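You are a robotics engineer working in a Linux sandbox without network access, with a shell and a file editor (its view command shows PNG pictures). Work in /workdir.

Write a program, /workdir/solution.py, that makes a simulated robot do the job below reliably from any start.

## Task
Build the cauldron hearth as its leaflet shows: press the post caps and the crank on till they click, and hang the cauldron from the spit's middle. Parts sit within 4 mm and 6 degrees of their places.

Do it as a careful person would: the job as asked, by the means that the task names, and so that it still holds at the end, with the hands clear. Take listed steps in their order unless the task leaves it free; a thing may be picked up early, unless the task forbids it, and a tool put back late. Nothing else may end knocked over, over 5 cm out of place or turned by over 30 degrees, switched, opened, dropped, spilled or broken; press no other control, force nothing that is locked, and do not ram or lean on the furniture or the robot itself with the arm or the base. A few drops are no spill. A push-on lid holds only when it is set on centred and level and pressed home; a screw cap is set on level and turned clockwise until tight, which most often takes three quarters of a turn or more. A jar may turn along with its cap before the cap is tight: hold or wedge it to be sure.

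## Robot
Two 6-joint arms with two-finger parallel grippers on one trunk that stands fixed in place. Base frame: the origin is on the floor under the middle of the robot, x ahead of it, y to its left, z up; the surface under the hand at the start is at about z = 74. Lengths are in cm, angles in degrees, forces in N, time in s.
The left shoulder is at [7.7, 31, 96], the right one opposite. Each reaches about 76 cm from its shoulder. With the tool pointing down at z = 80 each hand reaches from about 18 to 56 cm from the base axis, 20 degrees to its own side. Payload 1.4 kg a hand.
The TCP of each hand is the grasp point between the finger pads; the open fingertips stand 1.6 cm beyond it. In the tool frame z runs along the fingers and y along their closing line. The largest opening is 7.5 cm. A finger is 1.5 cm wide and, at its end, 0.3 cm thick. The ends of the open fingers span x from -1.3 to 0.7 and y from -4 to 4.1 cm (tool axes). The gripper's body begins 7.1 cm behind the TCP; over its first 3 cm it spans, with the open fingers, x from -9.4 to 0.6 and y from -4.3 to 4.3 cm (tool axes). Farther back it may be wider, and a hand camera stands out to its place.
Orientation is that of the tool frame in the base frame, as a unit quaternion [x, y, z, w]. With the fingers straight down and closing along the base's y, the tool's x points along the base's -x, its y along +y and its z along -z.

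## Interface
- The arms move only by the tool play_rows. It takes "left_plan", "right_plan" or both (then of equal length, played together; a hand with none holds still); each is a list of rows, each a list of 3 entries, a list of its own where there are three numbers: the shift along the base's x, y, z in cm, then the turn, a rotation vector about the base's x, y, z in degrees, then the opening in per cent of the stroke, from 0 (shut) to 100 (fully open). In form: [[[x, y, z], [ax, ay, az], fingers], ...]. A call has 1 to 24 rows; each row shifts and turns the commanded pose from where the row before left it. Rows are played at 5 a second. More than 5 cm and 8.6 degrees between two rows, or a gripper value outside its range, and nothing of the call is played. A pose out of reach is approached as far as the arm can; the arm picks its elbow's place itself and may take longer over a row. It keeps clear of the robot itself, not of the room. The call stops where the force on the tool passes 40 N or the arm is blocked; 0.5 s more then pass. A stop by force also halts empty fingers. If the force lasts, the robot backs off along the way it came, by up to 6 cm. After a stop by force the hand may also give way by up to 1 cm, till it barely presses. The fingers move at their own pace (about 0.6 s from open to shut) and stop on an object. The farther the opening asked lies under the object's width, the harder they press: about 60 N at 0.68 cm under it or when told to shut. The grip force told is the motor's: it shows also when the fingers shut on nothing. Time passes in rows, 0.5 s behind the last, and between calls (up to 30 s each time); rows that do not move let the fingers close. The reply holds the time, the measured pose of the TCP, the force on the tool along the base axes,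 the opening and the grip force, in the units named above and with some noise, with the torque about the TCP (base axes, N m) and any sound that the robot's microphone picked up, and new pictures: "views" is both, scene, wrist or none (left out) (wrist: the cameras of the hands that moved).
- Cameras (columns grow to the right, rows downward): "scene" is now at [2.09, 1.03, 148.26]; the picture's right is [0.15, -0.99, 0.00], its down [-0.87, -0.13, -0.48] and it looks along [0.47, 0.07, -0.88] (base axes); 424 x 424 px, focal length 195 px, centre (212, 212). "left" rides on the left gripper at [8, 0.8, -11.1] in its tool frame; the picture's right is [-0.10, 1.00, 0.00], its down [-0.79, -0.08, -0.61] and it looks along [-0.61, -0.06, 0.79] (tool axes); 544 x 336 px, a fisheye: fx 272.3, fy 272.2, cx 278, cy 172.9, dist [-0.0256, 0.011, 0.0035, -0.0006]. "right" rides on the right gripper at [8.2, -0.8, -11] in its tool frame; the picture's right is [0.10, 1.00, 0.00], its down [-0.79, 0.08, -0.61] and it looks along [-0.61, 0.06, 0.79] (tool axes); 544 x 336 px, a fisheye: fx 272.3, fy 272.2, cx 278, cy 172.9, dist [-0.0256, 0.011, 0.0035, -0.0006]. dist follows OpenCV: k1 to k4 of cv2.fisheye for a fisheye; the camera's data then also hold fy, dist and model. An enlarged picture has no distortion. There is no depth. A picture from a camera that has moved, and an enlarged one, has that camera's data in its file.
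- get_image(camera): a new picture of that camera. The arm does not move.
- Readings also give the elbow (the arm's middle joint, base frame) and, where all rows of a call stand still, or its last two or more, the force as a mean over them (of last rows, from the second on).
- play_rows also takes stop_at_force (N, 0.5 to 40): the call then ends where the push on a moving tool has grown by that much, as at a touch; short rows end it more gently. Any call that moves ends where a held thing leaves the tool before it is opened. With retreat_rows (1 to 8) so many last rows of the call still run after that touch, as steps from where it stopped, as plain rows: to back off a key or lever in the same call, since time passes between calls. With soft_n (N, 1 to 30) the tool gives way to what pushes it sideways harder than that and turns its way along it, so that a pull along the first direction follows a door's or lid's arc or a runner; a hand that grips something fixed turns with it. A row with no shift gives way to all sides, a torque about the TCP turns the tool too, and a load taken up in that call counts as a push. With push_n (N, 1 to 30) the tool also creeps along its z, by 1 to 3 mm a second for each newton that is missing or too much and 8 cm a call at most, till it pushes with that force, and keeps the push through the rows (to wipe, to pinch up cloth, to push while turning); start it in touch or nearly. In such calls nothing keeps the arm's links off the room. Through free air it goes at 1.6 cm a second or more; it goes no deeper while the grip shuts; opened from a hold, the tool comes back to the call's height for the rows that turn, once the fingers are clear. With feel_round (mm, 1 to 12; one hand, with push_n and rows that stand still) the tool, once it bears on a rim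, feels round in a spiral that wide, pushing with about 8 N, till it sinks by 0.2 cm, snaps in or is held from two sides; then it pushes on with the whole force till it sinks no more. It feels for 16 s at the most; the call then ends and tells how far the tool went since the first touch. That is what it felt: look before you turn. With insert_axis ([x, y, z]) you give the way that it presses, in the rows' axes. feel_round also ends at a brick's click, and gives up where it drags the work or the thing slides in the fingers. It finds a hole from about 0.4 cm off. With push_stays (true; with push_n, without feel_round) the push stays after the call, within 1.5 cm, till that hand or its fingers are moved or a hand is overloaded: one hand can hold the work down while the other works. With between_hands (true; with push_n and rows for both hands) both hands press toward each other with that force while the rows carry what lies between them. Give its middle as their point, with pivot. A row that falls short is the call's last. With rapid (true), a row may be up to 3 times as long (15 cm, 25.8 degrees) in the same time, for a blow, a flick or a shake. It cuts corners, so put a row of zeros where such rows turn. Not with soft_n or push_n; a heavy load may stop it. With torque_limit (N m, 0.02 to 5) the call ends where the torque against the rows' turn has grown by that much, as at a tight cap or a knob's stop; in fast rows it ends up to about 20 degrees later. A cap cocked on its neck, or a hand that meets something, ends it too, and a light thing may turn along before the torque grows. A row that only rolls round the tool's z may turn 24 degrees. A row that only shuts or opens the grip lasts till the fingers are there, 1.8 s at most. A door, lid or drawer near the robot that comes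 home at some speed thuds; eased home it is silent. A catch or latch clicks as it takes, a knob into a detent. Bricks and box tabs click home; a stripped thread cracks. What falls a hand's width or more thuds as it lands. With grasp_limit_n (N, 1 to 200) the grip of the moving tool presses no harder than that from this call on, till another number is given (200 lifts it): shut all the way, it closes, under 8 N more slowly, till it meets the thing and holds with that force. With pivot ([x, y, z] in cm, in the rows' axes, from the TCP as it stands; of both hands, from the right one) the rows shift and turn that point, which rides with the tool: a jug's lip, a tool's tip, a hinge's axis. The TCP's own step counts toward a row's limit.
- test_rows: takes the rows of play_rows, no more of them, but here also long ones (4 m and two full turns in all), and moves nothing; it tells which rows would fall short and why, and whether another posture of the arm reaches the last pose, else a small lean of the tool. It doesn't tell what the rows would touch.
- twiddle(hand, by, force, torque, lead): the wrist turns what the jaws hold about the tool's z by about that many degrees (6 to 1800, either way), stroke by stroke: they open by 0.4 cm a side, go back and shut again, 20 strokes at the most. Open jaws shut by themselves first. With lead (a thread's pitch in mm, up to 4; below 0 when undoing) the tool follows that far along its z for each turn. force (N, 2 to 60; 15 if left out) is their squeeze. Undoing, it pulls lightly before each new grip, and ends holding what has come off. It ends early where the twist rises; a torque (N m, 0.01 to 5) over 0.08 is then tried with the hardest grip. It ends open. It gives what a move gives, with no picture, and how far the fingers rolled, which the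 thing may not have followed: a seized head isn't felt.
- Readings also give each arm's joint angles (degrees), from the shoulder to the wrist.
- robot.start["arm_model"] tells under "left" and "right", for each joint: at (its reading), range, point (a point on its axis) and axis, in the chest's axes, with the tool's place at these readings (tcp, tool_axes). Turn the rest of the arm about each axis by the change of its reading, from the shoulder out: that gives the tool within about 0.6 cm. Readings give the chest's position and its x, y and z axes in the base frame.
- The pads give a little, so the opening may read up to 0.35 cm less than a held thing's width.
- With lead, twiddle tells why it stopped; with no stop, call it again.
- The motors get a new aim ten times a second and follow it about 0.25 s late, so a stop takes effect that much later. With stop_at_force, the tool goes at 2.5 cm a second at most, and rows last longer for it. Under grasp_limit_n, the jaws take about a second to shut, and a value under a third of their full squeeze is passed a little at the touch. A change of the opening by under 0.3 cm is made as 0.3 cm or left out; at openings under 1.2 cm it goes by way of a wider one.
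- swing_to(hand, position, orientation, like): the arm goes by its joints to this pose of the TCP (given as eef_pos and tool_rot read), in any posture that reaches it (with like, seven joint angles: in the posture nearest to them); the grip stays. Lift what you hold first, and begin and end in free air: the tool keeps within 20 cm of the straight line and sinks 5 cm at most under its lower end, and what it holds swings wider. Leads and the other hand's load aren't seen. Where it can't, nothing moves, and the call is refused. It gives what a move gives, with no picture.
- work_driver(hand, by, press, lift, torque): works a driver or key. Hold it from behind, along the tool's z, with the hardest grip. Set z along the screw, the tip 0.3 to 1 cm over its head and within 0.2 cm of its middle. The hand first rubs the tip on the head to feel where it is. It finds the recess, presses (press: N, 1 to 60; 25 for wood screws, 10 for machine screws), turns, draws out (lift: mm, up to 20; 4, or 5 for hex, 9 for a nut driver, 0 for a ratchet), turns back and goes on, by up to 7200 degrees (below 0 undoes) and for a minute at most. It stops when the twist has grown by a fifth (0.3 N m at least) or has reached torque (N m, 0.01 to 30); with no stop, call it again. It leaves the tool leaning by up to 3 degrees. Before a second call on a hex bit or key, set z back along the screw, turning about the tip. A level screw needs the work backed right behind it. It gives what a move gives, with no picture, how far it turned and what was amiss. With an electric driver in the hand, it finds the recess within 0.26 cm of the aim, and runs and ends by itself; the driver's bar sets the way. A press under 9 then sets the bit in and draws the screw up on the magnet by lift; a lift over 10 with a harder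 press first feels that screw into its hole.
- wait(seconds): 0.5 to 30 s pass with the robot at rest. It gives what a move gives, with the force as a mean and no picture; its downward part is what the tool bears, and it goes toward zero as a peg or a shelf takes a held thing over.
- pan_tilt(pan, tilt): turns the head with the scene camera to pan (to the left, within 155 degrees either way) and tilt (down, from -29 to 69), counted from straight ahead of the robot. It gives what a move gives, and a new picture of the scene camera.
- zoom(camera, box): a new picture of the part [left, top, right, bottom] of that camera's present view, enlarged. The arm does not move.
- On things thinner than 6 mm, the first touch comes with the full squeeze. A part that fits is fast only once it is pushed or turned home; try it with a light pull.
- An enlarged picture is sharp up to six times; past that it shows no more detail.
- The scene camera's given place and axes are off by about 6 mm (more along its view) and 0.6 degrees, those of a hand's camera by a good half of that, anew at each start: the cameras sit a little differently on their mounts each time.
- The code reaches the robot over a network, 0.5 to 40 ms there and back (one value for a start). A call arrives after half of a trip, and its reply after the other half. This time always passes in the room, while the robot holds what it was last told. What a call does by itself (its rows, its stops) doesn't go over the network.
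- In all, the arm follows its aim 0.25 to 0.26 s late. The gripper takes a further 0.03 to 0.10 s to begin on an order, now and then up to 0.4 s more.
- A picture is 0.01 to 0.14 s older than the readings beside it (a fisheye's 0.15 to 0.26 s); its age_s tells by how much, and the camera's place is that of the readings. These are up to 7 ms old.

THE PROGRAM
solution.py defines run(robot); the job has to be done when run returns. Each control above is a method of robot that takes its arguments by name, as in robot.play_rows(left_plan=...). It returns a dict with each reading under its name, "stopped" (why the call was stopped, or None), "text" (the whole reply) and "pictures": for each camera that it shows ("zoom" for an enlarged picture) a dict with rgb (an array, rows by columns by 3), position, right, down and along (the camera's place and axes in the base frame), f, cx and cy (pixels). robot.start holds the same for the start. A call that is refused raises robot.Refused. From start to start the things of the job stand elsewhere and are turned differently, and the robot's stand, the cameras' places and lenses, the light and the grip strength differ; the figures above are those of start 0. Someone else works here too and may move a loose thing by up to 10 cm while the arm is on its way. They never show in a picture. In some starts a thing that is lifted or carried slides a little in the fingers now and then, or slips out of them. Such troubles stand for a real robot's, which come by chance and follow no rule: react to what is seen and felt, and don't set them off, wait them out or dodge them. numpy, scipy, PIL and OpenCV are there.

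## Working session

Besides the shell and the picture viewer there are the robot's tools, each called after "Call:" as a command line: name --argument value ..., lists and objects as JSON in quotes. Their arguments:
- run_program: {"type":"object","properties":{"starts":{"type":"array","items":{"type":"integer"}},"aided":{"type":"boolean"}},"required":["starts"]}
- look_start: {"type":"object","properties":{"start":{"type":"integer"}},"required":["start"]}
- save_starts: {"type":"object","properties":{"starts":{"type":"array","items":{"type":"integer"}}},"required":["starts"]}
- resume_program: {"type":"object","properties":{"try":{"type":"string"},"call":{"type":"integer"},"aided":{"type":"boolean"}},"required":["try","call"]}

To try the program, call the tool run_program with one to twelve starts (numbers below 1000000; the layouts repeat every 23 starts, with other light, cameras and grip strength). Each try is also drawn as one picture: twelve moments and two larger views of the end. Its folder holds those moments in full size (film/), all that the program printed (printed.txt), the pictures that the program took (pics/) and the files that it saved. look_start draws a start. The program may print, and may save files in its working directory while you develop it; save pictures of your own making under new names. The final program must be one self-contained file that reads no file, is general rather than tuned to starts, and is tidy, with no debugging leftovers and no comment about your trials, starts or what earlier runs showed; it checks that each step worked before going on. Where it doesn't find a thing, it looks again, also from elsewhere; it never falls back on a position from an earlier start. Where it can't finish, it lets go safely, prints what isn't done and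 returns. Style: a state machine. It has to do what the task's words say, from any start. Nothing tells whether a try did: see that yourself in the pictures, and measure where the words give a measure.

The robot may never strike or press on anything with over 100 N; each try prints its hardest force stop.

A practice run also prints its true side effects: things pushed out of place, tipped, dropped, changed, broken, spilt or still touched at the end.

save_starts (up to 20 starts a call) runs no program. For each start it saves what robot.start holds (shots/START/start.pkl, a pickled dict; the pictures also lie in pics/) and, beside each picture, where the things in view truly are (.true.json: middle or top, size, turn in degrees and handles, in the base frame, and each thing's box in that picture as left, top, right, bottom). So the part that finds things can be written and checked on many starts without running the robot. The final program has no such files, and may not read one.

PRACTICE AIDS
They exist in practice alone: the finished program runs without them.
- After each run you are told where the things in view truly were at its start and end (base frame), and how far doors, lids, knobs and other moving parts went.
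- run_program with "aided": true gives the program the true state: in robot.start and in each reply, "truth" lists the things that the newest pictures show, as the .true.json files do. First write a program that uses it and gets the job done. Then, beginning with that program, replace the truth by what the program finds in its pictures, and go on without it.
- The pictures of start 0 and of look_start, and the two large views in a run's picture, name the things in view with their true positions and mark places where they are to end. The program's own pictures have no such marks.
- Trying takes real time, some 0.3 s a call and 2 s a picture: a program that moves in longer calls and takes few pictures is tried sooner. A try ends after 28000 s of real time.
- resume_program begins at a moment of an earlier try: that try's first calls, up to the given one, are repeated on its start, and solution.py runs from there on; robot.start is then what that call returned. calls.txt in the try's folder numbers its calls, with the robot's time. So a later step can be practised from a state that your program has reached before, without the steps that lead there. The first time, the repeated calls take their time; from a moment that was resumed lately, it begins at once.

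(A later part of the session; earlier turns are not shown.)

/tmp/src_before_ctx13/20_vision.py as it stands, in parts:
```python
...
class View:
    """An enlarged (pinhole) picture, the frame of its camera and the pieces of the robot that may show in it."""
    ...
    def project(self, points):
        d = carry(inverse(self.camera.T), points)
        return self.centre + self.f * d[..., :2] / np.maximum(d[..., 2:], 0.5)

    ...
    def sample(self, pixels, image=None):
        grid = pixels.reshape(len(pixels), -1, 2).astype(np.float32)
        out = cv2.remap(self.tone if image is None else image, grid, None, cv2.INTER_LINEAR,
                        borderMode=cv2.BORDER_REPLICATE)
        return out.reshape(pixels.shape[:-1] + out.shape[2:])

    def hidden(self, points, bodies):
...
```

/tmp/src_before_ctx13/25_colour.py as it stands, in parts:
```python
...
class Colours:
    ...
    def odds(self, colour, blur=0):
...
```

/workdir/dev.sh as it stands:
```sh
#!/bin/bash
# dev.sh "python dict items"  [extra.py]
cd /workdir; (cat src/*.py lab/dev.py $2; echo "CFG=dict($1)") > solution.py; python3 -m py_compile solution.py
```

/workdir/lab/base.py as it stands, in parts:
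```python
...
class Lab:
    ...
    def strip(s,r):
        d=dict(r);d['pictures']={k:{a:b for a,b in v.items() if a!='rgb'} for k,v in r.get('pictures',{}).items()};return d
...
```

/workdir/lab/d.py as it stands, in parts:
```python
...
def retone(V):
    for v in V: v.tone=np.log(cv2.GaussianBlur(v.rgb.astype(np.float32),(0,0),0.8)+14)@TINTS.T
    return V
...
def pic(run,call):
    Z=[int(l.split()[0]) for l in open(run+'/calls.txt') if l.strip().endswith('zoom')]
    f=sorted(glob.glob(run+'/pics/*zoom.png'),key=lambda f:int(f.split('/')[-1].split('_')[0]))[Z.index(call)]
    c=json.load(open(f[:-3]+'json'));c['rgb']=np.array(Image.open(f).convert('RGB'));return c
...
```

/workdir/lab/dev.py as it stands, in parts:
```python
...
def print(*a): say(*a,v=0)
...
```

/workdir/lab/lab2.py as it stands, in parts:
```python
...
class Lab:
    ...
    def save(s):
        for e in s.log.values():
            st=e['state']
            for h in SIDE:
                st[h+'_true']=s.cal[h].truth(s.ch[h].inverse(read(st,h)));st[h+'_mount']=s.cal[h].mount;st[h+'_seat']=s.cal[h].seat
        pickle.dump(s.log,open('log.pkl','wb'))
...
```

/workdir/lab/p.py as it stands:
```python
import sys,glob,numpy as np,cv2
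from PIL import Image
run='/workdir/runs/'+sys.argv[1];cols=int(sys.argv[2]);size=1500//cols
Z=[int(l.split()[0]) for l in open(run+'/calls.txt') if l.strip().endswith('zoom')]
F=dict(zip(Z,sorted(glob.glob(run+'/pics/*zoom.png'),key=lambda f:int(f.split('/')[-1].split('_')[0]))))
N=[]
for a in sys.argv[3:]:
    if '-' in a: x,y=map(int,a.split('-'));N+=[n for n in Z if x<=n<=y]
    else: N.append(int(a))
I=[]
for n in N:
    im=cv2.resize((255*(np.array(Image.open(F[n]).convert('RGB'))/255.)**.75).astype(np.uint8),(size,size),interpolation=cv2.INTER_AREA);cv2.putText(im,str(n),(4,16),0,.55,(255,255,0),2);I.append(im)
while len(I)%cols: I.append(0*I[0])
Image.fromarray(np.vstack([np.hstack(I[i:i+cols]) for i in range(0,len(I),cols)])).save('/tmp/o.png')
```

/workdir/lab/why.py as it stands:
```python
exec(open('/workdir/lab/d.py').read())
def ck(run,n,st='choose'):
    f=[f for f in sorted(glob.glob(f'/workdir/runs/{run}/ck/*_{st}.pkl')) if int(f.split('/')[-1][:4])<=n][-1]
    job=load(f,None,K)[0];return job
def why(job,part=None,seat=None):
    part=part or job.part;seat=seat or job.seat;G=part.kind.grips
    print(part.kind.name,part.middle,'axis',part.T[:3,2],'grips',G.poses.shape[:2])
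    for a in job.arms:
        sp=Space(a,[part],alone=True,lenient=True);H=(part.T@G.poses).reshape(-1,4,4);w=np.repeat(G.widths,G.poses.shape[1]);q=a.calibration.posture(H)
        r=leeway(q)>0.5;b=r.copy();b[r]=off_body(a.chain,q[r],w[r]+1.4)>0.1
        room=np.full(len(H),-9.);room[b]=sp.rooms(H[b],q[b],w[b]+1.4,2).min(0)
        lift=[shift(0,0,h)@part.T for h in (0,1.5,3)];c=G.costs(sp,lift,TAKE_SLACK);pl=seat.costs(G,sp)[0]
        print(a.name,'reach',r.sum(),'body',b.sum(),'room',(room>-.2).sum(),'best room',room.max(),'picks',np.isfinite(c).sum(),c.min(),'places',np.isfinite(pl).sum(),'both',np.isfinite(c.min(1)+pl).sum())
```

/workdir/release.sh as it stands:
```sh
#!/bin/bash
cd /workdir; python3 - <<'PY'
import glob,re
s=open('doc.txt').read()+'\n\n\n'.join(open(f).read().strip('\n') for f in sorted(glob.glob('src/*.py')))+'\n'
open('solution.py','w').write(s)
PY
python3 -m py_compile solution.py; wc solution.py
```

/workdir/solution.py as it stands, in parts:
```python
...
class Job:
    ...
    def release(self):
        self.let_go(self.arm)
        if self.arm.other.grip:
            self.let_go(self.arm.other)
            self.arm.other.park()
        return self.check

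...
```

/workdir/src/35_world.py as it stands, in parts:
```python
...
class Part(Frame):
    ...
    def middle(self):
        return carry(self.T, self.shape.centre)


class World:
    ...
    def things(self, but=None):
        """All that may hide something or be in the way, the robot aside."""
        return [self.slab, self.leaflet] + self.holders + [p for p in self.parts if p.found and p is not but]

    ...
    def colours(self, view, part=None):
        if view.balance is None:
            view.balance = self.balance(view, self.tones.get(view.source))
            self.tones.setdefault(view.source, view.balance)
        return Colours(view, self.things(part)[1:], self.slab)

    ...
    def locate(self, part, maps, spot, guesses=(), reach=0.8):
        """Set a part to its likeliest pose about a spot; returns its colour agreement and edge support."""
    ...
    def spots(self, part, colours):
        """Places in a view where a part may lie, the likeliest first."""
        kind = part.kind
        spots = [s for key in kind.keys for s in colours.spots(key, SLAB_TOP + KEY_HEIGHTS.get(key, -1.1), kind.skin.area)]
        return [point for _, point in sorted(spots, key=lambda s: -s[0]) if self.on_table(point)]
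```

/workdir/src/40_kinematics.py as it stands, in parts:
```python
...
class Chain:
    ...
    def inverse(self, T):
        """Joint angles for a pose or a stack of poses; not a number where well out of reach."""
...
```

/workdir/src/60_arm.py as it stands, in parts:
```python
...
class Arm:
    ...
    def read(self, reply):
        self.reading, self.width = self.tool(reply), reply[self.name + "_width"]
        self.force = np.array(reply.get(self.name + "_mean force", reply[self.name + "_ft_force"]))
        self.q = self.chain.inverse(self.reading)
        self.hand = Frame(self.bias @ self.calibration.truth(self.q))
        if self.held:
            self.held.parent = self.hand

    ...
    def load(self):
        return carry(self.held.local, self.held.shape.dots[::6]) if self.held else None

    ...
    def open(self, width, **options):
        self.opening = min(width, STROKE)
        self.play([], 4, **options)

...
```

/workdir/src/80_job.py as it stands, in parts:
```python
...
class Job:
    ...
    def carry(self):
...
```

```bash
cd /workdir && cat src/25_colour.py; sed -n '/def colours/,$p' src/35_world.py
```

```text
# ---------------------------------------------------------------- finding shapes by their colours

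# Tone of each material as against the board's, then its spread in brightness and in tint.
PALETTE = {
    "board": ((0.0, 0.0, 0.0), 0.4, 0.06), "table": ((0.2, -0.13, -0.09), 0.4, 0.055),
    "mat": ((-0.06, -0.92, -0.23), 0.35, 0.1), "holder": ((-0.1, -0.1, -0.1), 0.4, 0.06),
    "slab": ((-0.11, -0.33, -0.4), 0.25, 0.06), "paper": ((0.0, -0.32, -0.37), 0.6, 0.15),
    "white": ((0.3, -0.29, -0.32), 0.35, 0.08), "grey": ((-0.45, -0.3, -0.35), 0.35, 0.08),
    "black": ((-0.95, -0.3, -0.38), 0.35, 0.11), "steel": ((-0.1, -0.27, -0.33), 0.6, 0.11),
    "brass": ((-0.38, 0.05, 0.48), 0.45, 0.18), "copper": ((-0.43, 0.46, 0.13), 0.4, 0.14),
    "red": ((-0.42, 0.95, -0.22), 0.45, 0.26), "orange": ((-0.22, 0.58, 0.5), 0.4, 0.22),
    "bark": ((-0.55, -0.01, -0.18), 0.3, 0.07), "wood": ((-0.62, 0.25, 0.05), 0.35, 0.1),
    "brew": ((-0.36, -1.29, 1.05), 0.4, 0.3)}
GROUNDS = ("board", "table", "mat")
BEARINGS = directions(160)


class Skin:
    """Points on a shape, and the area that each stands for as seen from each bearing."""

    def __init__(self, shape):
        points, _, _, area = shape.surface(0.3)
        self.points, normals, self.colours, area = shape.surface(np.sqrt(len(points) * area / 260))
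        self.palette = sorted(set(self.colours))
        self.shown = np.array([area * np.maximum(normals @ d, 0) * ~shape.blocks(100 * d, self.points + 0.03 * normals)
                               for d in BEARINGS], np.float32)
        self.area = float(np.median(self.shown.sum(1)))


class Colours:
    """For each pixel of a view, how much more it looks like a given material than like its ground."""

    def __init__(self, view, bodies, slab):
        self.view = view
        self.tone = view.tone[::2, ::2] - view.balance
        self.ground = np.max([self.likeness(c) for c in GROUNDS], axis=0) + 0.003
        self.ground = np.maximum(self.ground, self.likeness("slab") * self.cover(slab, slab.shape.solids[:1]))
        self.known = np.zeros_like(self.ground)
        for body in bodies + view.screens:
            for colour in {s.colour for s in body.shape.solids}:
                cover = self.cover(body, [s for s in body.shape.solids if s.colour == colour])
                if cover.any():
                    self.known = np.maximum(self.known, cv2.dilate(cover, np.ones((5, 5))) * 4 * self.likeness(colour))
        self.maps = {}

    def likeness(self, colour):
        mean, light, tint = PALETTE[colour]
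        z = (self.tone - np.float32(mean)) / np.float32([light, tint, tint])
        return (1 + (z * z).sum(2) / 6) ** -4.5 * np.float32(0.06 / tint)

    def cover(self, body, solids):
        mask = np.zeros(self.tone.shape[:2], np.uint8)
        back = inverse(self.view.camera.T) @ body.T
        for solid in solids:
            d = carry(back, solid.points)
            d = d[d[:, 2] > 1]
            if len(d) > 2:
                pixels = (self.view.centre + self.view.f * d[:, :2] / d[:, 2:]) / 2
                cv2.fillConvexPoly(mask, cv2.convexHull(np.round(pixels).astype(np.int32)), 1)
        return mask

    def odds(self, colour, blur=0):
        if (colour, blur) not in self.maps:
            if blur:
                out = cv2.GaussianBlur(self.odds(colour), (0, 0), blur / 2)
            else:
                own = self.likeness(colour)
                out = (own - self.ground) / (own + self.ground + self.known)
            self.maps[colour, blur] = out
        return self.maps[colour, blur]

    def score(self, skin, R, p, blur=0.0):
        """For each pose, the area (cm2) that looks as it should less the area that doesn't, and all that shows."""
        C = self.view.camera.T
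        to_eye = C[:3, 3] - p
        shown = skin.shown[((np.einsum("nij,ni->nj", R, to_eye) - skin.points.mean(0)) @ BEARINGS.T).argmax(1)]
        d = (skin.points @ (C[:3, :3].T @ R).transpose(0, 2, 1) - (to_eye @ C[:3, :3])[:, None]).astype(np.float32)
        pixels = (np.float32(self.view.centre) + np.float32(self.view.f) * d[..., :2] / np.maximum(d[..., 2:], 1)) / 2
        blur = round(blur * self.view.f / np.linalg.norm(to_eye[0]) / 2) * 2
        total = np.zeros(len(p))
        for colour in skin.palette:
            k = skin.colours == colour
            odds = cv2.remap(self.odds(colour, blur), pixels[:, k], None, cv2.INTER_LINEAR)
            total += (odds * shown[:, k]).sum(1)
        return total, shown.sum(1)

    def spots(self, colour, z, area):
        """Patches of a colour that are about as large as the given area, as points at height z."""
        mask = (self.odds(colour, 3) > 0.25).astype(np.uint8)
        _, _, stats, centres = cv2.connectedComponentsWithStats(cv2.morphologyEx(mask, cv2.MORPH_CLOSE, np.ones((3, 3))))
        if len(centres) < 2:
            return []
        points = self.view.at_height(2 * centres[1:], z)
        size = stats[1:, 4] * (2 * np.linalg.norm(points - self.view.camera.T[:3, 3], axis=1) / self.view.f) ** 2 / area
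        return [(min(s, 1 / s), p) for s, p in zip(size, points) if 0.06 < s < 4]
    def colours(self, view, part=None):
        if view.balance is None:
            view.balance = self.balance(view, self.tones.get(view.source))
            self.tones.setdefault(view.source, view.balance)
        return Colours(view, self.things(part)[1:], self.slab)

    def agreement(self, part, view):
        """How well, from -1 to 1, a view has the part's colours where it is thought to be."""
        area, whole = self.colours(view, part).score(part.kind.skin, part.T[None, :3, :3], part.T[None, :3, 3])
        return float(area[0] / whole[0])

    def find_slab(self, view):
        """Lay the slab on the dark grey oblong that its edges and joints fit best."""
        steps = np.arange(-80, 81) / 2
        grid = np.stack(np.meshgrid(steps, steps, [0.0], indexing="ij"), -1)[:, :, 0]
        guesses, given = [], view.camera.T
        for yaw in range(-30, 31, 6):
            points = carry(pose(turn(EZ, yaw), (45, 0, SLAB_TOP)), grid)
            warmth = view.sample(view.project(points)).sum(2)
            contrast = cv2.blur(warmth, (61, 43)) - cv2.blur(warmth, (49, 31))
            contrast[np.hypot(grid[..., 0], grid[..., 1]) > 25] = -9
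            best = np.unravel_index(contrast.argmax(), contrast.shape)
            guesses.append((-contrast[best], yaw, points[best]))
        for _, yaw, point in sorted(guesses, key=lambda g: g[0])[:5]:
            self.slab.T, view.camera.T = pose(turn(EZ, yaw), point), given
            free = [Free(self.slab, spread((2, 2, 0.001), (0.001, 0.001, 5))), Free(view.camera, spread(0.6, 0.2))]
            for reach in (27, 9):
                edges = [Edges(view, self.slab, [])]
                take_shift(edges, best_shift(edges, reach), free[0])
            if fit([(view, self.slab)], free, [], (10, 8, 6, 4, 3, 2), 700)[0].support() > 0.6:
                return True
        return False

    def find_camera(self, view, far_off):
        """The support, pose and covariance of the camera that has this view of the slab.

        The joints look alike a brick farther on, so a camera that may be far off is tried there too."""

        def settle(T, reaches):
            view.camera = Frame(T)
            free = Free(view.camera, spread(1, 4))
            for reach in reaches:
                edges = [Edges(view, self.slab, [])]
                take_shift(edges, best_shift(edges, reach), free)
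            edges = fit([(view, self.slab)], [free], self.things(), (12, 9, 7, 5, 3, 2), 600)
            return support(edges), view.camera.T, free.covariance

        given = view.camera.T
        fits = [settle(given, (20, 9))]
        if far_off:
            fits += [settle(given @ pose(turn(EZ, roll)), (60, 9)) for roll in range(-8, 9, 2)]
        for _ in range(3 * far_off):
            backing, best, _ = max(fits, key=lambda f: f[0])
            fits += [settle(shift(k * self.slab.T[:3, :2] @ step) @ best, ()) for step in BRICK_STEPS for k in (1, -1)]
            if max(f[0] for f in fits) < backing + 0.03:
                break
        return max(fits, key=lambda f: f[0])

    def find_leaflet(self, view):
        """Stand the leaflet where pale paper meets the table along its foot and its lower sides."""
        half = LEAFLET_SIZE[0] / 2
        border = [(0, y, 0, 0, -1) for y in np.linspace(1 - half, half - 1, 14)]
        border = np.array(border + [(0, k * half, z, k, 0) for k in (1, -1) for z in np.arange(1, 8)])
        outward = np.c_[np.zeros(len(border)), border[:, 3:]]
        places = np.stack(np.meshgrid(np.arange(13, 30, 0.5), np.arange(-16, 16, 0.5), [TABLE_Z]), -1).reshape(-1, 3)
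        tints = (view.tone - view.balance - np.float32(PALETTE["slab"][0]))[..., 1:]
        strange = np.minimum(np.linalg.norm(tints, axis=2), 0.3)
        best = (-np.inf, None)
        for yaw in range(-24, 25, 2):
            R = turn(EZ, yaw) @ turn(EY, LEAFLET_LEAN)
            rims = [carry(self.slab.T, places[:, None] + (border[:, :3] + k * outward) @ R.T) for k in (0.5, -0.5)]
            outside, inside = [view.sample(view.project(rim), strange).sum(1) for rim in rims]
            i = (outside - inside).argmax()
            best = max(best, (outside[i] - inside[i], pose(R, places[i])), key=lambda b: b[0])
        self.leaflet.local = best[1]

    def drop(self, kind, R, p):
        """The same poses, lowered or raised till they rest on the ground, and how odd each would be."""
        points = kind.skin.points[::2] @ R.transpose(0, 2, 1) + p[:, None]
        level = self.level(points)
        slant = np.arccos(np.minimum((R[:, 2] @ kind.ups.T).max(1), 1))
        oddness = np.minimum(slant / 0.3, 1) * np.where(np.ptp(level, axis=1) > 0, 0.02, 0.12)
        oddness += 0.06 * (R[:, 2] @ kind.rests[0] < 0.8) * kind.stands
        return p + np.outer((level - points[..., 2]).max(1), EZ), oddness

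    def is_aloft(self, kind, T):
        points = carry(T, kind.skin.points)
        return (points[:, 2] - self.level(points)).min() > 1

    def search(self, part, maps, spot, reach=0.8):
        """The few poses of a part about a spot that best agree with the colours in some views."""
        kind, rng = part.kind, self.rng
        centre = kind.shape.centre

        def rate(R, middle, lift, blur):
            p, oddness = self.drop(kind, R, middle - R @ centre)
            p = p + np.outer(lift, EZ)
            worth = sum(m.score(kind.skin, R, p, blur)[0] for m in maps) / len(maps) / kind.skin.area
            return worth - oddness - 0.15 * lift, p

        R = [turn(EZ, rng.uniform(0, 360)) @ turn_onto(kind.rests[i % len(kind.rests) * (i % 3 > 0)], EZ)
             for i in range(500)]
        R = np.concatenate([R, Rotation.random(400, rng).as_matrix()])
        middle, lift = spot + rng.normal(0, reach / 2, (len(R), 3)), np.zeros(len(R))
        worth, p = rate(R, middle, lift, 0.4)
        for keep, size, blur in ((48, 1.0, 0.3), (32, 0.7, 0.3), (24, 0.5, 0.15), (16, 0.3, 0.1), (12, 0.2, 0.0),
                                 (12, 0.1, 0.0), (12, 0.05, 0.0)):
            best = np.repeat(varied(worth, kind.way_up(R), keep), 30)
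            noise = rng.normal(0, size, (len(best), 7)) * (np.arange(len(best)) % 30 > 0)[:, None]
            noise[:, 3:5] *= rng.random((len(best), 1)) < 0.5
            R = Rotation.from_rotvec(noise[:, 3:6] * 0.6 / max(1, kind.shape.radius / 4)).as_matrix() @ R[best]
            middle = middle[best] + noise[:, :3] * 0.7
            lift = np.maximum(lift[best] + 0.6 * noise[:, 6] * (len(maps) > 1), 0)
            worth, p = rate(R, middle, lift, blur)
            best = worth.reshape(-1, 30).argmax(1) + 30 * np.arange(keep)
            R, middle, lift, worth, p = R[best], middle[best], lift[best], worth[best], p[best]
        poses = []
        for i in np.argsort(-worth):
            T = pose(R[i], p[i])
            if worth[i] > 0.1 and worth[i] > worth.max() - 0.15 and all(kind.apart(T, U) > 0.3 for U in poses):
                poses.append(T)
        return poses[:6]

    def leanings(self, kind, T, maps):
        """Poses about T, tilted this way and that, which agree with the colours in some views.

        They rest on the ground, unless T is well above it."""
        R = Rotation.from_rotvec(self.rng.normal(0, 0.25, (600, 3))).as_matrix() @ T[:3, :3]
        p = carry(T, kind.shape.centre) + self.rng.normal(0, 0.25, (len(R), 3)) - R @ kind.shape.centre
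        if not self.is_aloft(kind, T):
            p = self.drop(kind, R, p)[0]
        return pose(R, p)[np.argsort(-sum(m.score(kind.skin, R, p)[0] for m in maps))[:50]]

    def overturnings(self, part, T, views):
        """The few ways to point a round part's axis, about its bulk at T, that bring its edges near those in some views."""
        skin = part.kind.skin
        bulk = skin.points[skin.colours == part.kind.keys[0]].mean(0)
        R = np.array([turn_onto(EZ, axis) for axis in directions(500)])
        poses, worth = pose(R, carry(T, bulk) - R @ bulk), []
        for part.T in poses:
            edges = [Edges(view, part, [], 70) for view in views]
            for e in filter(len, edges):
                e.measure(12)
            worth.append(support(edges, 0.1))
        return poses[np.argsort(worth)[-8:]]

    def flips(self, part, views, hands=()):
        """Turn a part the other way round if the views clearly speak for that; tells whether it did."""
        flip, before, evidence = part.kind.flip, part.local, []
        if flip is None:
            return False
        for part.local in (before, before @ flip):
            edges = fit([(v, part) for v in views], [Free(part, spread(0.2, 4)), *hands], self.things(), (8, 5, 3), 500)
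            evidence.append(sum(e.evidence(flip) + 6 * e.support() for e in edges if len(e)))
            for hand in hands:
                hand.reset()
        flipped = evidence[1] > evidence[0] + 0.65
        if not flipped:
            part.local = before
        return flipped

    def locate(self, part, maps, spot, guesses=(), reach=0.8):
        """Set a part to its likeliest pose about a spot; returns its colour agreement and edge support."""
        views, others = [m.view for m in maps], self.things(part)
        hands = [Free(view.camera.parent, view.doubt) for view in views[1:]]

        def settle(T):
            part.T = T
            free = Free(part, spread((0.3, 0.3, 0.1 * len(maps)), 6))
            edges = fit([(v, part) for v in views], [free] + hands, others, (12, 8, 5, 3)[-2 - len(maps):], 200)
            R, p = part.T[None, :3, :3], part.T[None, :3, 3]
            area, whole = np.sum([m.score(part.kind.skin, R, p) for m in maps], axis=0).ravel()
            backing = support(edges) * min(1, 1.5 * sum(map(len, edges)) / (sum(e.own for e in edges) + 1))
            points = carry(part.T, part.kind.skin.points)
            sunk = (np.minimum(self.level(points), SLAB_TOP + BOARD_Z) - points[:, 2]).max()
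            backing -= 0.3 * np.clip(sunk - 0.35, 0, 0.6)
            oddness = self.drop(part.kind, R, p)[1][0]
            worth = area / len(maps) / part.kind.skin.area + 0.5 * len(maps) * backing - oddness
            result = worth, area / whole, backing, part.T, free.covariance + spread(0.2, 2)
            for hand in hands:
                hand.reset()
            return result

        aloft = [T for T in guesses if self.is_aloft(part.kind, T)]
        guesses = [*guesses, *(U for T in aloft for U in self.leanings(part.kind, T, maps)[:8])]
        origin = self.slab.T @ part.origin
        if np.linalg.norm(carry(origin, part.shape.centre) - spot) < 3:
            guesses.append(origin)
        fits = [(-9, 0.0, 0.0, part.T, part.doubt)] + [settle(T) for T in [*guesses, *self.search(part, maps, spot, reach)]]
        _, _, backing, T, _ = max(fits, key=lambda f: f[0])
        if hands and backing > 0.2:
            fits += [settle(T @ pose(turn(EZ, a))) for a in part.kind.phases]
            if part.kind.round and backing < 0.7:
                fits += [settle(U) for U in self.overturnings(part, T, views)]
            for leaning in self.leanings(part.kind, T, maps):
                _, _, backing, best, _ = max(fits, key=lambda f: f[0])
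                if backing < 0.75:
                    fits += [settle(leaning), settle(nudge(best, self.rng.normal(0, 0.08, 6)))]
        _, agreement, backing, part.T, part.doubt = max(fits, key=lambda f: f[0])
        if hands and self.flips(part, views, hands):
            _, agreement, backing, part.T, part.doubt = settle(part.T)
        rivals = [p for p in self.parts if p.found and p is not part and (p.kind is part.kind or not p.seat)]
        vacant = all(np.linalg.norm(p.middle - part.middle) > 1.2 for p in rivals)
        return agreement, backing * (vacant and self.on_table(part.middle))

    def spots(self, part, colours):
        """Places in a view where a part may lie, the likeliest first."""
        kind = part.kind
        spots = [s for key in kind.keys for s in colours.spots(key, SLAB_TOP + KEY_HEIGHTS.get(key, -1.1), kind.skin.area)]
        return [point for _, point in sorted(spots, key=lambda s: -s[0]) if self.on_table(point)]
```

```bash
cd /workdir && grep -l "" runs/0[2-4]*/printed.txt | wc -l; grep -H -E "left the tool|has slipped|is slipping|has slid" runs/0*/printed.txt | sed 's/; the commanded.*//; s/runs.//; s/.printed.txt//' | cut -c1-120 | head -40; sed -n '/def play/,/def relax/p' src/60_arm.py | head -75
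```

```text
117
031_start48:492 setback: stopped in row 13 (left hand): the held thing left the tool
032_start55:731 setback: stopped in row 7 (left hand): the held thing left the tool
032_start70:1731 setback: stopped in row 16 (right hand): the held thing left the tool
033_start55:408 setback: the spit has slid in the fingers
033_start55:411 setback: the spit is slipping from the fingers
033_start55:644 setback: stopped in row 3 (right hand): the held thing left the tool
034_start95:679 setback: stopped in row 5 (left hand): the held thing left the tool
036_start102:1563 setback: the crank is slipping from the fingers
037_start116:147 setback: stopped in row 4 (left hand): the held thing left the tool
037_start116:783 setback: the little gear is slipping from the fingers
037_start119:606 setback: stopped in row 2 (right hand): the held thing left the tool
041_start13:setback: the big gear has slipped from the fingers
043_start16:589 setback: the big gear has slipped from the fingers
047_start19:setback: the little gear has slipped from the fingers
049_start162:setback: stopped in row 5 (right hand): the held thing left the tool
049_start164:setback: the little gear has slipped from the fingers
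    def play(self, commands, rest=2, **options):
        """Play commanded poses and some rows at rest."""
        rows, percent = [], float(np.clip(100 * self.opening / STROKE, 0, 100))
        for T in list(commands) + [None] * rest:
            x = np.zeros(6) if T is None else twist(T, self.command)
            self.command = nudge(self.command, x)
            n = int(max(np.linalg.norm(x[:3]) / 4.8, np.degrees(np.linalg.norm(x[3:])) / 8.3)) + 1
            rows += [[(x[:3] / n).tolist(), np.degrees(x[3:] / n).tolist(), percent]] * n
        for chunk in np.array_split(np.arange(len(rows)), (len(rows) + 23) // 24):
            reply = self.robot.play_rows(**{self.name + "_plan": [rows[i] for i in chunk]}, **options)
            self.read(reply)
            self.world.clicked |= "snap" in reply["text"] or "click" in reply["text"]
            if reply["stopped"] or "out of reach" in reply["text"]:
                self.start_afresh()
                raise Setback(reply["stopped"] or f"the {self.name} arm fell short")

    def start_afresh(self):
        """The robot has dropped part of what it was told: go on from where the arm is."""
        self.command, self.goal, self.effort = self.chain.forward(self.q + self.sag), self.q, np.zeros(3)

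    def lags(self, cm):
        return max(np.divide(gap(self.chain.forward(self.goal), self.reading), (1, 2.5))) > cm

    def at_ease(self):
        """Learn each joint's sag from how it has followed its command, now that nothing touches the hand.

        More than a joint can sag means that the robot's command differs from the one on record."""
        if self.lags(1):
            self.play([], 5)
        if self.lags(2):
            self.start_afresh()
        sag = self.sag + 0.6 * (self.goal - self.q)
        self.sag = np.clip(sag, -0.8, 0.8)
        self.command = nudge(self.command, twist(*self.chain.forward(self.q + [self.sag, sag])))
        self.goal, self.effort = self.q, np.zeros(3)

    def order(self, q, torques=0.0):
        """The command that takes the joints on to a posture, against their friction, if nothing is in the way."""
        if leeway(q) < -3:
            self.goal = self.q
            raise Setback("a pose is out of reach")
        self.heading = np.clip(self.heading + (q - self.goal) / 0.15, -1, 1)
        self.goal = q
        return self.chain.forward(q + self.sag + self.heading * DRAG + torques * GIVE)

    def line(self, poses, step):
        """Commands along straight lines through true poses."""
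        commands = []
        for T in poses:
            start = self.bias @ self.calibration.truth(self.goal)
            x = twist(T, start)
            n = int(max(np.linalg.norm(x[:3]), np.degrees(np.linalg.norm(x[3:])) / 2.5) / step) + 1
            way = np.array([nudge(start, x * k / n) for k in range(1, n + 1)])
            commands += map(self.order, self.calibration.posture(inverse(self.bias) @ way))
        return commands

    def glide(self, *poses, step=1.0, **options):
        """Move straight through free air."""
        self.play(self.line(poses, step), 3, **options)
        self.at_ease()

    def lead(self, poses, **options):
        """Glide so that the held part goes through some poses."""
        self.glide(*[T @ inverse(self.held.local) for T in poses], **options)

    def settle(self, T, point=(0, 0, 0), within=0.06, way=np.zeros(3), **options):
        """Glide to a pose, and again till a point of the tool is close enough to its place; less so along a way."""
        for allowance in (1, 1, 1, 1.3, 1.6, 2, 2.4, 2.8):
            self.glide(T, step=0.6, **options)
            miss = carry(self.hand.T, point) - carry(T, point)
            if np.linalg.norm(miss - 0.7 * way * (miss @ way)) < within * allowance:
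                break

    def bear(self, point, *stages):
        """Work in touch. Each stage is a pose to aim at, the force with which a point of the tool
```

```bash
cd /workdir && for s in "031_start48 492" "032_start55 731" "033_start55 644" "034_start95 679" "037_start116 147" "037_start119 606"; do set -- $s; echo "== $s"; awk -v n=$2 '$1>=n-9 && $1<=n' runs/$1/full.txt | grep -E " (plan|-) " | tail -2 | cut -c1-80; python3 - <<E
import pickle,numpy as np
L=pickle.load(open('runs/$1/log.pkl','rb'))
for l in L:
    if $2-3<=l[0]<=$2 and l[7]<7 and l[2] not in('',): print(l[0],l[1],l[2],np.round(l[4][:3,3],1),round(l[7],2))
E
done 2>&1 | cut -c1-100
```

```text
== 031_start48 492
490 - pick 10s
491 - carry 2s
489 left pick [27.4 29.4 75.9] 2.75
490 left pick [27.6 29.4 79.1] 2.75
492 left hand_over [ 39.3 -11.5  94.5] 0.0
== 032_start55 731
728 - pick 33s
729 - carry 7s
728 left pick [48.3 24.1 87.8] 0.3
730 left hand_over [39.5 -6.1 94.7] 0.3
731 left hand_over [39.5 -6.1 94.7] 0.0
== 033_start55 644
641 right pick [ 55.3 -11.8  77. ] 4.85
642 right pick [ 55.3 -11.8  77. ] 4.85
643 right pick [ 55.3 -11.8  77. ] 4.85
644 right pick [ 55.3 -11.8  77. ] 3.84
== 034_start95 679
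674 - pick 23s
677 - recover 2s
676 left recover [30.2 28.9 87.9] 0.32
677 left recover [30.3 28.9 87.8] 0.32
679 left set_down [33.8 33.3 87.8] 0.0
== 037_start116 147
144 - pick 12s
144 left pick [61.7 23.9 82.5] 0.76
146 left carry [49.8 -2.6 85.4] 0.76
147 left carry [49.8 -2.6 85.4] 0.0
== 037_start119 606
603 right pick [ 49.8 -12.1  76.5] 4.99
604 right pick [ 49.7 -12.1  76.5] 4.99
605 right pick [ 49.6 -12.2  76.4] 4.95
606 right pick [ 49.7 -12.2  76.6] 0.0
```

```bash
cd /workdir && rm -rf /tmp/src_before_ctx14 && cp -r src /tmp/src_before_ctx14
./dev.sh "v=0" && echo ok
```

```text
ok
```

Call:
run_program --starts '[162,164]' --aided true

```text
start 162: the program ran to its end; ended at 1454 s after 829 calls; force stops 0; side effects: none; picture: runs/050_start162/film.png
truly, at the start (base frame, cm): flame light middle [61.5, 23.1, 76.4], turned 106.0 degrees; fire ring middle [41.3, 40.8, 74.7], turned -39.0 degrees; forked post middle [56.1, 27.0, 83.0], turned -90.0 degrees; forked post middle [56.1, 21.2, 83.0], turned 0.0 degrees; spit bar middle [44.8, -33.0, 76.5], turned -90.0 degrees; big spit gear middle [55.3, -26.9, 77.4], turned -180.0 degrees; little spit gear middle [55.3, -21.4, 76.6], turned 180.0 degrees; hook cauldron middle [42.5, 23.7, 79.9], turned 179.0 degrees; fire log middle [34.5, 6.5, 75.6], turned 179.0 degrees; fire log middle [34.5, -3.0, 75.6], turned 179.0 degrees; fire log middle [34.5, -12.5, 75.6], turned 179.0 degrees; little pumpkin middle [31.6, 14.0, 77.2], turned 121.0 degrees; little toadstool middle [40.7, -19.2, 77.4], turned -74.0 degrees; post cap middle [38.0, 30.9, 75.7], turned 130.0 degrees; post cap middle [29.2, 20.1, 75.6], turned -93.0 degrees; spit crank middle [47.2, -24.0, 75.7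], turned 0.0 degrees
truly, at the end (base frame, cm): flame light middle [51.1, -3.0, 78.4], turned 63.0 degrees; fire ring middle [51.2, -3.1, 77.8], turned -15.0 degrees; forked post middle [51.1, 4.5, 83.6], turned -90.0 degrees; forked post middle [51.1, -10.5, 83.6], turned 90.0 degrees; spit bar middle [51.1, -3.5, 90.1], turned 0.0 degrees; big spit gear middle [51.1, -12.1, 90.0], turned -180.0 degrees; little spit gear middle [51.2, -12.9, 90.0], turned -180.0 degrees; hook cauldron middle [51.1, -3.0, 85.9], turned -90.0 degrees; fire log middle [44.7, 3.5, 77.8], turned 50.0 degrees; fire log middle [43.2, 3.6, 77.8], turned 0.0 degrees; fire log middle [43.9, 3.7, 78.9], turned 0.0 degrees; little pumpkin middle [43.9, -12.0, 77.8], turned 82.0 degrees; little toadstool middle [43.5, -5.9, 78.0], turned -58.0 degrees; post cap middle [51.1, -10.4, 91.9], turned 90.0 degrees; post cap middle [51.1, 4.4, 91.9], turned -91.0 degrees; spit crank middle [51.2, -15.5, 88.7], turned 11.0 degrees
829 the hearth is built

start 164: the program ran to its end; ended at 1309 s after 776 calls; force stops 0; side effects: none; picture: runs/050_start164/film.png
truly, at the start (base frame, cm): flame light middle [54.4, 20.9, 76.8], turned -25.0 degrees; fire ring middle [29.8, 44.9, 75.6], turned 95.0 degrees; forked post middle [51.1, 42.0, 83.0], turned -90.0 degrees; forked post middle [51.1, 36.2, 83.0], turned 0.0 degrees; spit bar middle [39.8, -18.0, 76.5], turned -90.0 degrees; big spit gear middle [50.3, -11.9, 77.4], turned 180.0 degrees; little spit gear middle [50.3, -6.4, 76.6], turned 180.0 degrees; hook cauldron middle [29.7, 29.2, 79.9], turned -87.0 degrees; fire log middle [29.5, 21.5, 75.6], turned 178.0 degrees; fire log middle [29.5, 12.0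, 75.6], turned 178.0 degrees; fire log middle [29.5, 2.5, 75.6], turned 178.0 degrees; little pumpkin middle [30.4, -9.9, 77.2], turned -91.0 degrees; little toadstool middle [39.1, -14.2, 77.4], turned 7.0 degrees; post cap middle [54.5, 49.5, 75.1], turned 95.0 degrees; post cap middle [54.7, 37.6, 76.0], turned 114.0 degrees; spit crank middle [42.2, -9.0, 75.7], turned 0.0 degrees
truly, at the end (base frame, cm): flame light middle [46.1, 11.9, 78.4], turned -49.0 degrees; fire ring middle [46.1, 11.8, 77.8], turned -30.0 degrees; forked post middle [46.1, 4.5, 83.6], turned -90.0 degrees; forked post middle [46.1, 19.5, 83.6], turned -90.0 degrees; spit bar middle [46.1, 11.7, 90.1], turned 0.0 degrees; big spit gear middle [46.1, 3.0, 90.0], turned -180.0 degrees; little spit gear middle [46.1, 2.1, 90.0], turned -180.0 degrees; hook cauldron middle [46.1, 12.1, 85.9], turned -90.0 degrees; fire log middle [39.6, 18.7, 77.8], turned 1.0 degrees; fire log middle [38.1, 18.5, 77.8], turned 0.0 degrees; fire log middle [38.9, 18.4, 78.9], turned 104.0 degrees; little pumpkin middle [38.9, 3.0, 77.8], turned -125.0 degrees; little toadstool middle [38.5, 9.0, 78.0], turned -3.0 degrees; post cap middle [46.1, 4.5, 91.9], turned 90.0 degrees; post cap middle [46.1, 19.5, 91.9], turned 90.0 degrees; spit crank middle [46.2, -0.4, 88.7], turned 178.0 degrees
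776 the hearth is built
```

```bash
cd /workdir && python3 - <<'E'
import json,glob,numpy as np
for run in ('049_start164','047_start19'):
    r='runs/'+run
    Z=[int(l.split()[0]) for l in open(r+'/calls.txt') if l.strip().endswith('zoom')]
    runs=[z for z in Z if all(z+k in Z for k in range(6))]
    print(run,'overviews at',runs, 'before:',[z for z in Z if runs[-1]-22<z<runs[-1]])
E
```

```text
049_start164 overviews at [3, 600] before: [595, 597]
047_start19 overviews at [3, 647] before: [627, 630, 632, 643, 645]
```

```bash
cd /workdir && python3 lab/p.py 049_start162 6 448 450 457 && cp /tmp/o.png /tmp/a.png && python3 lab/p.py 049_start164 6 560-575 && cp /tmp/o.png /tmp/b.png && python3 lab/p.py 047_start19 6 618-632 && python3 - <<'E'
from PIL import Image;import numpy as np
I=[np.array(Image.open(f'/tmp/{n}.png')) for n in 'abo'];Image.fromarray(np.vstack(I)).save('/tmp/o.png')
E
awk '$1>=568 && $1<=596{printf "%s:%s ",$1,$2}' runs/049_start164/calls.txt
```

```text
568:938.8 569:941.3 570:941.3 571:954.6 572:960.9 573:965.6 574:965.6 575:967.3 576:967.3 577:969.0 578:970.3 579:972.0 580:973.8 581:974.9 582:976.4 583:977.7 584:979.0 585:980.3 586:982.6 587:983.8 588:985.9 589:987.0 590:988.3 591:990.1 592:992.2 593:997.4 594:1002.8 595:1002.8 596:1005.6 
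```

View /tmp/o.png

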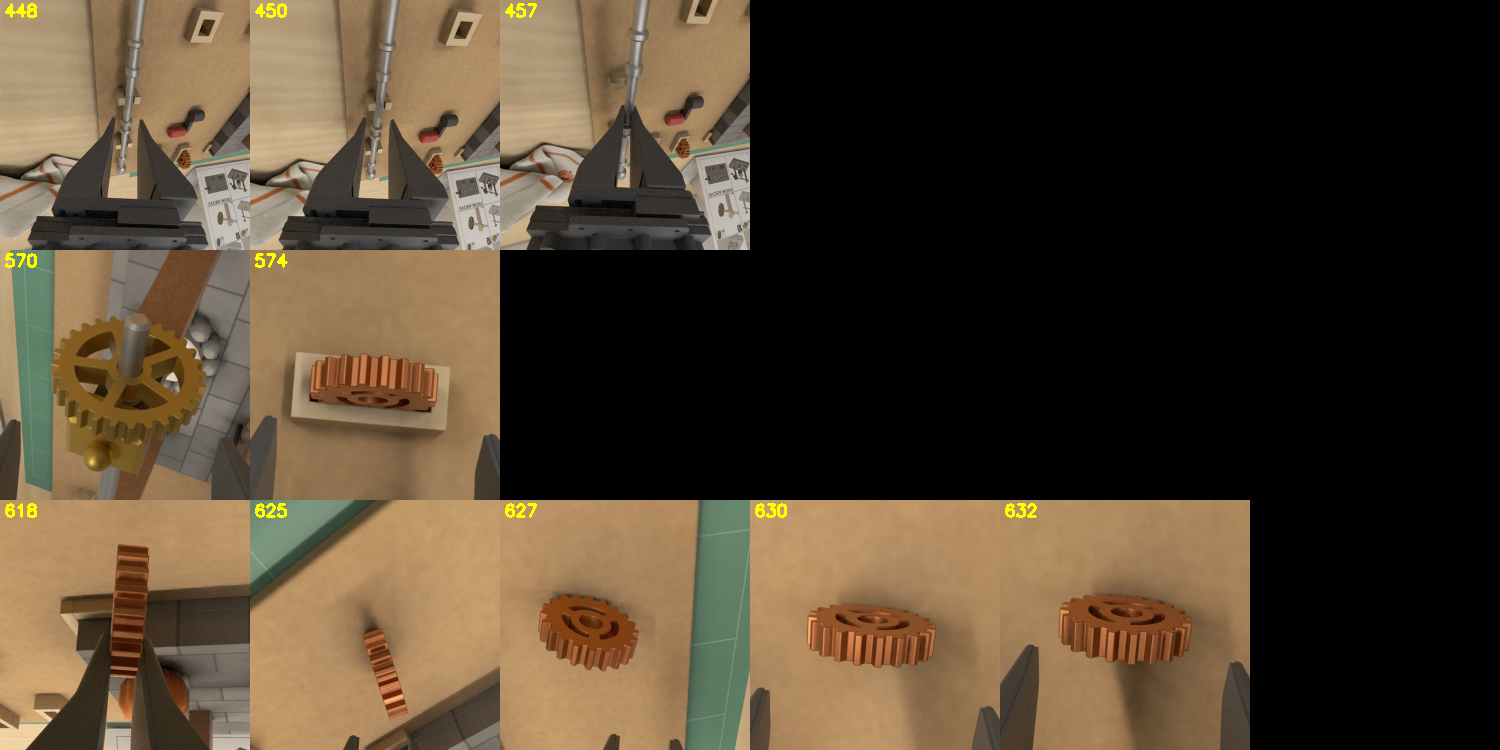

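```bash
cd /workdir && cat > lab/sp.py <<'E'
exec(open('/workdir/lab/why.py').read())
for f in sorted(glob.glob('/workdir/runs/050_start162/ck/*_choose.pkl')):
    job=load(f,None,K)[0]
    if job.seats[8].part and not job.seats[9].part: break
w=job.world;part=[p for p in w.parts if p.kind.name=='spit'][0];part.found=part.sure=False
run='/workdir/runs/049_start162'
T=[pic(run,n) for n in range(470,476)]
c=dict(T[0],rgb=np.vstack([np.hstack([t['rgb'] for t in T[:3]]),np.hstack([t['rgb'] for t in T[3:]])]))
view=View('scene',c,job.finder.camera)
E
cat > /tmp/a.py <<'E'
exec(open('/workdir/lab/sp.py').read())
col=w.colours(view,part)
for s in w.spots(part,col)[:8]:
    r=w.locate(part,[col],s);print(s.round(1),np.array(r),part.middle.round(1),part.T[:3,2].round(2))
o=col.odds('steel');im=np.repeat((127+127*o).astype(np.uint8)[...,None],3,2)
h,wd=o.shape;print(o.shape)
Image.fromarray(np.hstack([im[h//4:3*h//4,wd//3:],view.rgb[::2,::2][h//4:3*h//4,wd//3:]])).resize((1500,int(1500*(h//2)/(2*(wd-wd//3))))).save('/tmp/o.png')
E
python3 /tmp/a.py; sed -n '/^class World/,/def colours/p' src/35_world.py
```

```text
0 [40.6 -3.3 76.] [0.75 0.61] [39.3 -3.4 78.4] [-0.12 0.97 0.21]
0 [44.6 -30. 76.] [0.4 0.49] [44.9 -29.9 75.7] [-0.99 -0.12 0. ]
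0 [41.2 23.2 76.] [0. 0.] [44.9 -29.9 75.7] [-0.99 -0.12 0. ]
0 [43.2 3.6 76.] [0. 0.] [44.9 -29.9 75.7] [-0.99 -0.12 0. ]
0 [43. -11.7 76.] [0. 0.] [44.9 -29.9 75.7] [-0.99 -0.12 0. ]
0 [43.1 -6.1 76.] [0.73 0.65] [39.8 -4.4 77.5] [0.05 -1. -0.05]
0 (424, 636)
class World:
    """The slab, the things fixed around it and the parts."""

    def __init__(self, kinds):
        self.kinds, self.rng, self.tones = kinds, np.random.default_rng(0), {}
        self.clicked = False
        self.slab = slab = Frame(shift(45, 0, SLAB_TOP), shape=slab_shape())
        self.holders = [Frame(pose(), slab, shape, 0.1) for shape in holder_shapes()]
        self.relief = relief([box(*BOARD_EDGES, (TABLE_Z, BOARD_Z), "board"), slab.shape.solids[0]]
                             + [holder.shape.solids[0] for holder in self.holders])
        width, height = LEAFLET_SIZE
        self.leaflet = Frame(pose(turn(EY, LEAFLET_LEAN), (16, 0, TABLE_Z)), slab,
                             Shape([box((0, 0.4), (-width / 2, width / 2), (0, height), "paper")]), 0.3)
        racked = [("post", np.eye(3), (7.8, 30, BOARD_Z)), ("post", turn(EZ, 90), (7.8, 24.2, BOARD_Z)),
                  ("spit", turn(EY, 90), (-3, -30, -0.6)), ("crank", ALONG_Y, (-2.5, -19, -1.4)),
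                  ("big gear", ALONG_Y, (7, -23.9, 0.3)), ("little gear", ALONG_Y, (7, -18.4, -0.45))]
        racked += [("log", turn(EZ, 12 * k) @ ALONG_Y, (-13.8, 9.5 * k, -1.5)) for k in (1, 0, -1)]
        self.parts = [Part(kinds[name], slab, pose(R, p)) for name, R, p in racked]
        self.parts += [Part(kinds[name], slab)
                       for name in ("cauldron", "pumpkin", "toadstool", "cap", "cap", "flame", "ring")]

    def things(self, but=None):
        """All that may hide something or be in the way, the robot aside."""
        return [self.slab, self.leaflet] + self.holders + [p for p in self.parts if p.found and p is not but]

    def headroom(self):
        """How high the parts may stand whose places aren't known."""
        return max([p.kind.height for p in self.parts if not p.found], default=0.0)

    def level(self, points):
        """Height of the table, the board, the slab or a holder under these points."""
        cells = (carry(inverse(self.slab.T), points)[..., :2] / RELIEF_CELL + len(self.relief) / 2).astype(int)
        cells = np.clip(cells, 0, len(self.relief) - 1)
        return SLAB_TOP + self.relief[cells[..., 0], cells[..., 1]]

    def on_table(self, points):
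        x, y, _ = np.moveaxis(carry(inverse(self.slab.T), points), -1, 0)
        behind = carry(inverse(self.leaflet.T), points)
        screened = (behind[..., 0] > -0.5) & (np.abs(behind[..., 1]) < LEAFLET_SIZE[0] / 2 + 3)
        return (x > TABLE_FRONT - 0.5) & (x < 30) & (np.abs(y) < 56) & ~screened

    def balance(self, view, usual):
        """The tone that the board has in this view, judged from all the bare ground in it."""
        pixels = np.stack(np.meshgrid(*[np.linspace(8, n - 8, 22) for n in view.size]), -1).reshape(-1, 2)
        pixels = pixels[view.rays(pixels)[:, 2] < -0.15]
        tones = []
        for colour, z in (("slab", 0), ("board", BOARD_Z), ("table", TABLE_Z)) if len(pixels) else ():
            points = view.at_height(pixels, SLAB_TOP + z + 0.1)
            x, y, _ = carry(inverse(self.slab.T), points).T
            use = (np.abs(self.level(points) - SLAB_TOP - z) < 0.1) & self.on_table(points)
            use &= (colour != "table") | (np.abs(y) > 33) | (x > 15)
            use[use] = ~view.hidden(points[use], self.things())
            if use.any():
                tones += list(view.sample(pixels[use]) - PALETTE[colour][0])
        tones = np.reshape(tones, (-1, 3))
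        if usual is not None:
            tones = tones[np.abs(tones - usual)[:, 1:].max(1) < 0.15]
        if len(tones) < 25:
            return usual
        return np.float32([np.percentile(tones[:, 0], 65), *np.median(tones[:, 1:], axis=0)])

    def colours(self, view, part=None):
```

View /tmp/o.png

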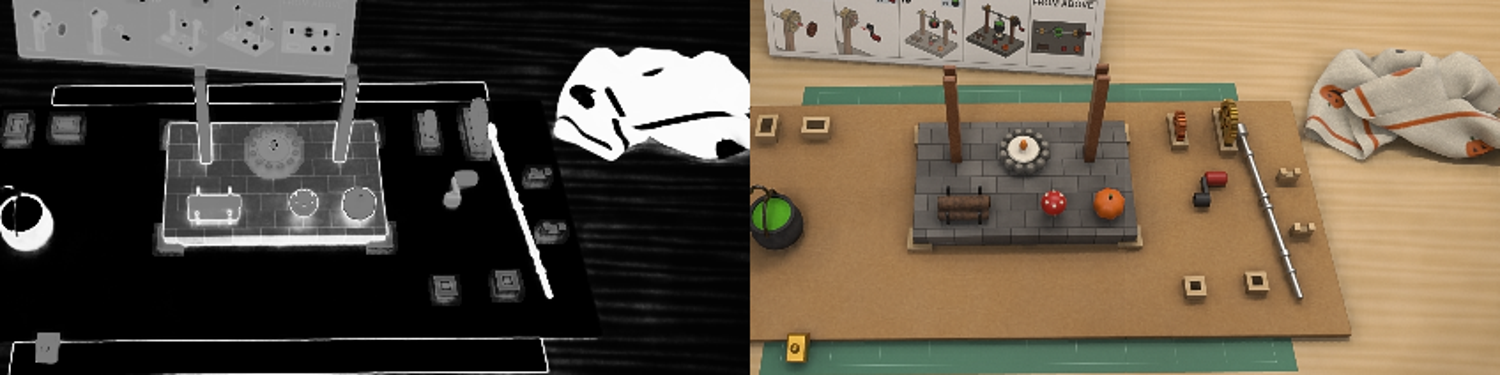

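```bash
cd /workdir && cat > /tmp/a.py <<'E'
exec(open('/workdir/lab/d.py').read())
import random
random.seed(1)
F=glob.glob('/workdir/runs/04[034]_*/loc/*.pkl')+glob.glob('/workdir/runs/050*/loc/*.pkl');random.shuffle(F)
S={'top':[],'side':[]}
for f in F[:150]:
    w,part,V,spot,t,off=load(f,None,K)
    for v in retone(V):
        if v.balance is None: continue
        eye=carry(inverse(w.slab.T),v.camera.T[:3,3])
        g=np.random.default_rng(0)
        P={'top':g.uniform((-7,-11.5,0),(7,11.5,0),(200,3)),'side':np.zeros((0,3))}
        if eye[0]<-12: P['side']=np.r_[P['side'],g.uniform((-7.55,-10,-1.8),(-7.55,10,-.4),(100,3))]
        for k in (1,-1):
            if k*eye[1]>17: P['side']=np.r_[P['side'],g.uniform((-5,12.05*k,-1.8),(-5,12.05*k,-1.8),(60,3))+g.uniform(0,(10,0,1.4),(60,3))]
        for n,p in P.items():
            if not len(p): continue
            p=carry(w.slab.T,p);px=v.project(p);ok=(px>3).all(1)&(px<np.array(v.size)-3).all(1)&(carry(inverse(v.camera.T),p)[:,2]>3)
            if ok.sum()<15: continue
            p=p[ok];px=px[ok];ok=~v.hidden(p+(0,0,.05),w.things()[1:])
            if ok.sum()>=15: S[n].append(np.percentile(v.sample(px[ok])-v.balance,50,axis=0))
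for n in S: a=np.array(S[n]);print(n,len(a),np.percentile(a,(5,25,50,75,95),axis=0).T)
E
python3 /tmp/a.py
```

```text
0 top 70 [[-0.45 -0.31 -0.24 -0.15 -0.05] [-0.33 -0.33 -0.33 -0.33 -0.32] [-0.41 -0.41 -0.4 -0.4 -0.4]]
0 side 51 [[-1.4 -1.27 -1.15 -0.91 -0.67] [-0.23 -0.19 -0.16 -0.12 -0.08] [-0.35 -0.3 -0.27 -0.21 -0.17]]
```

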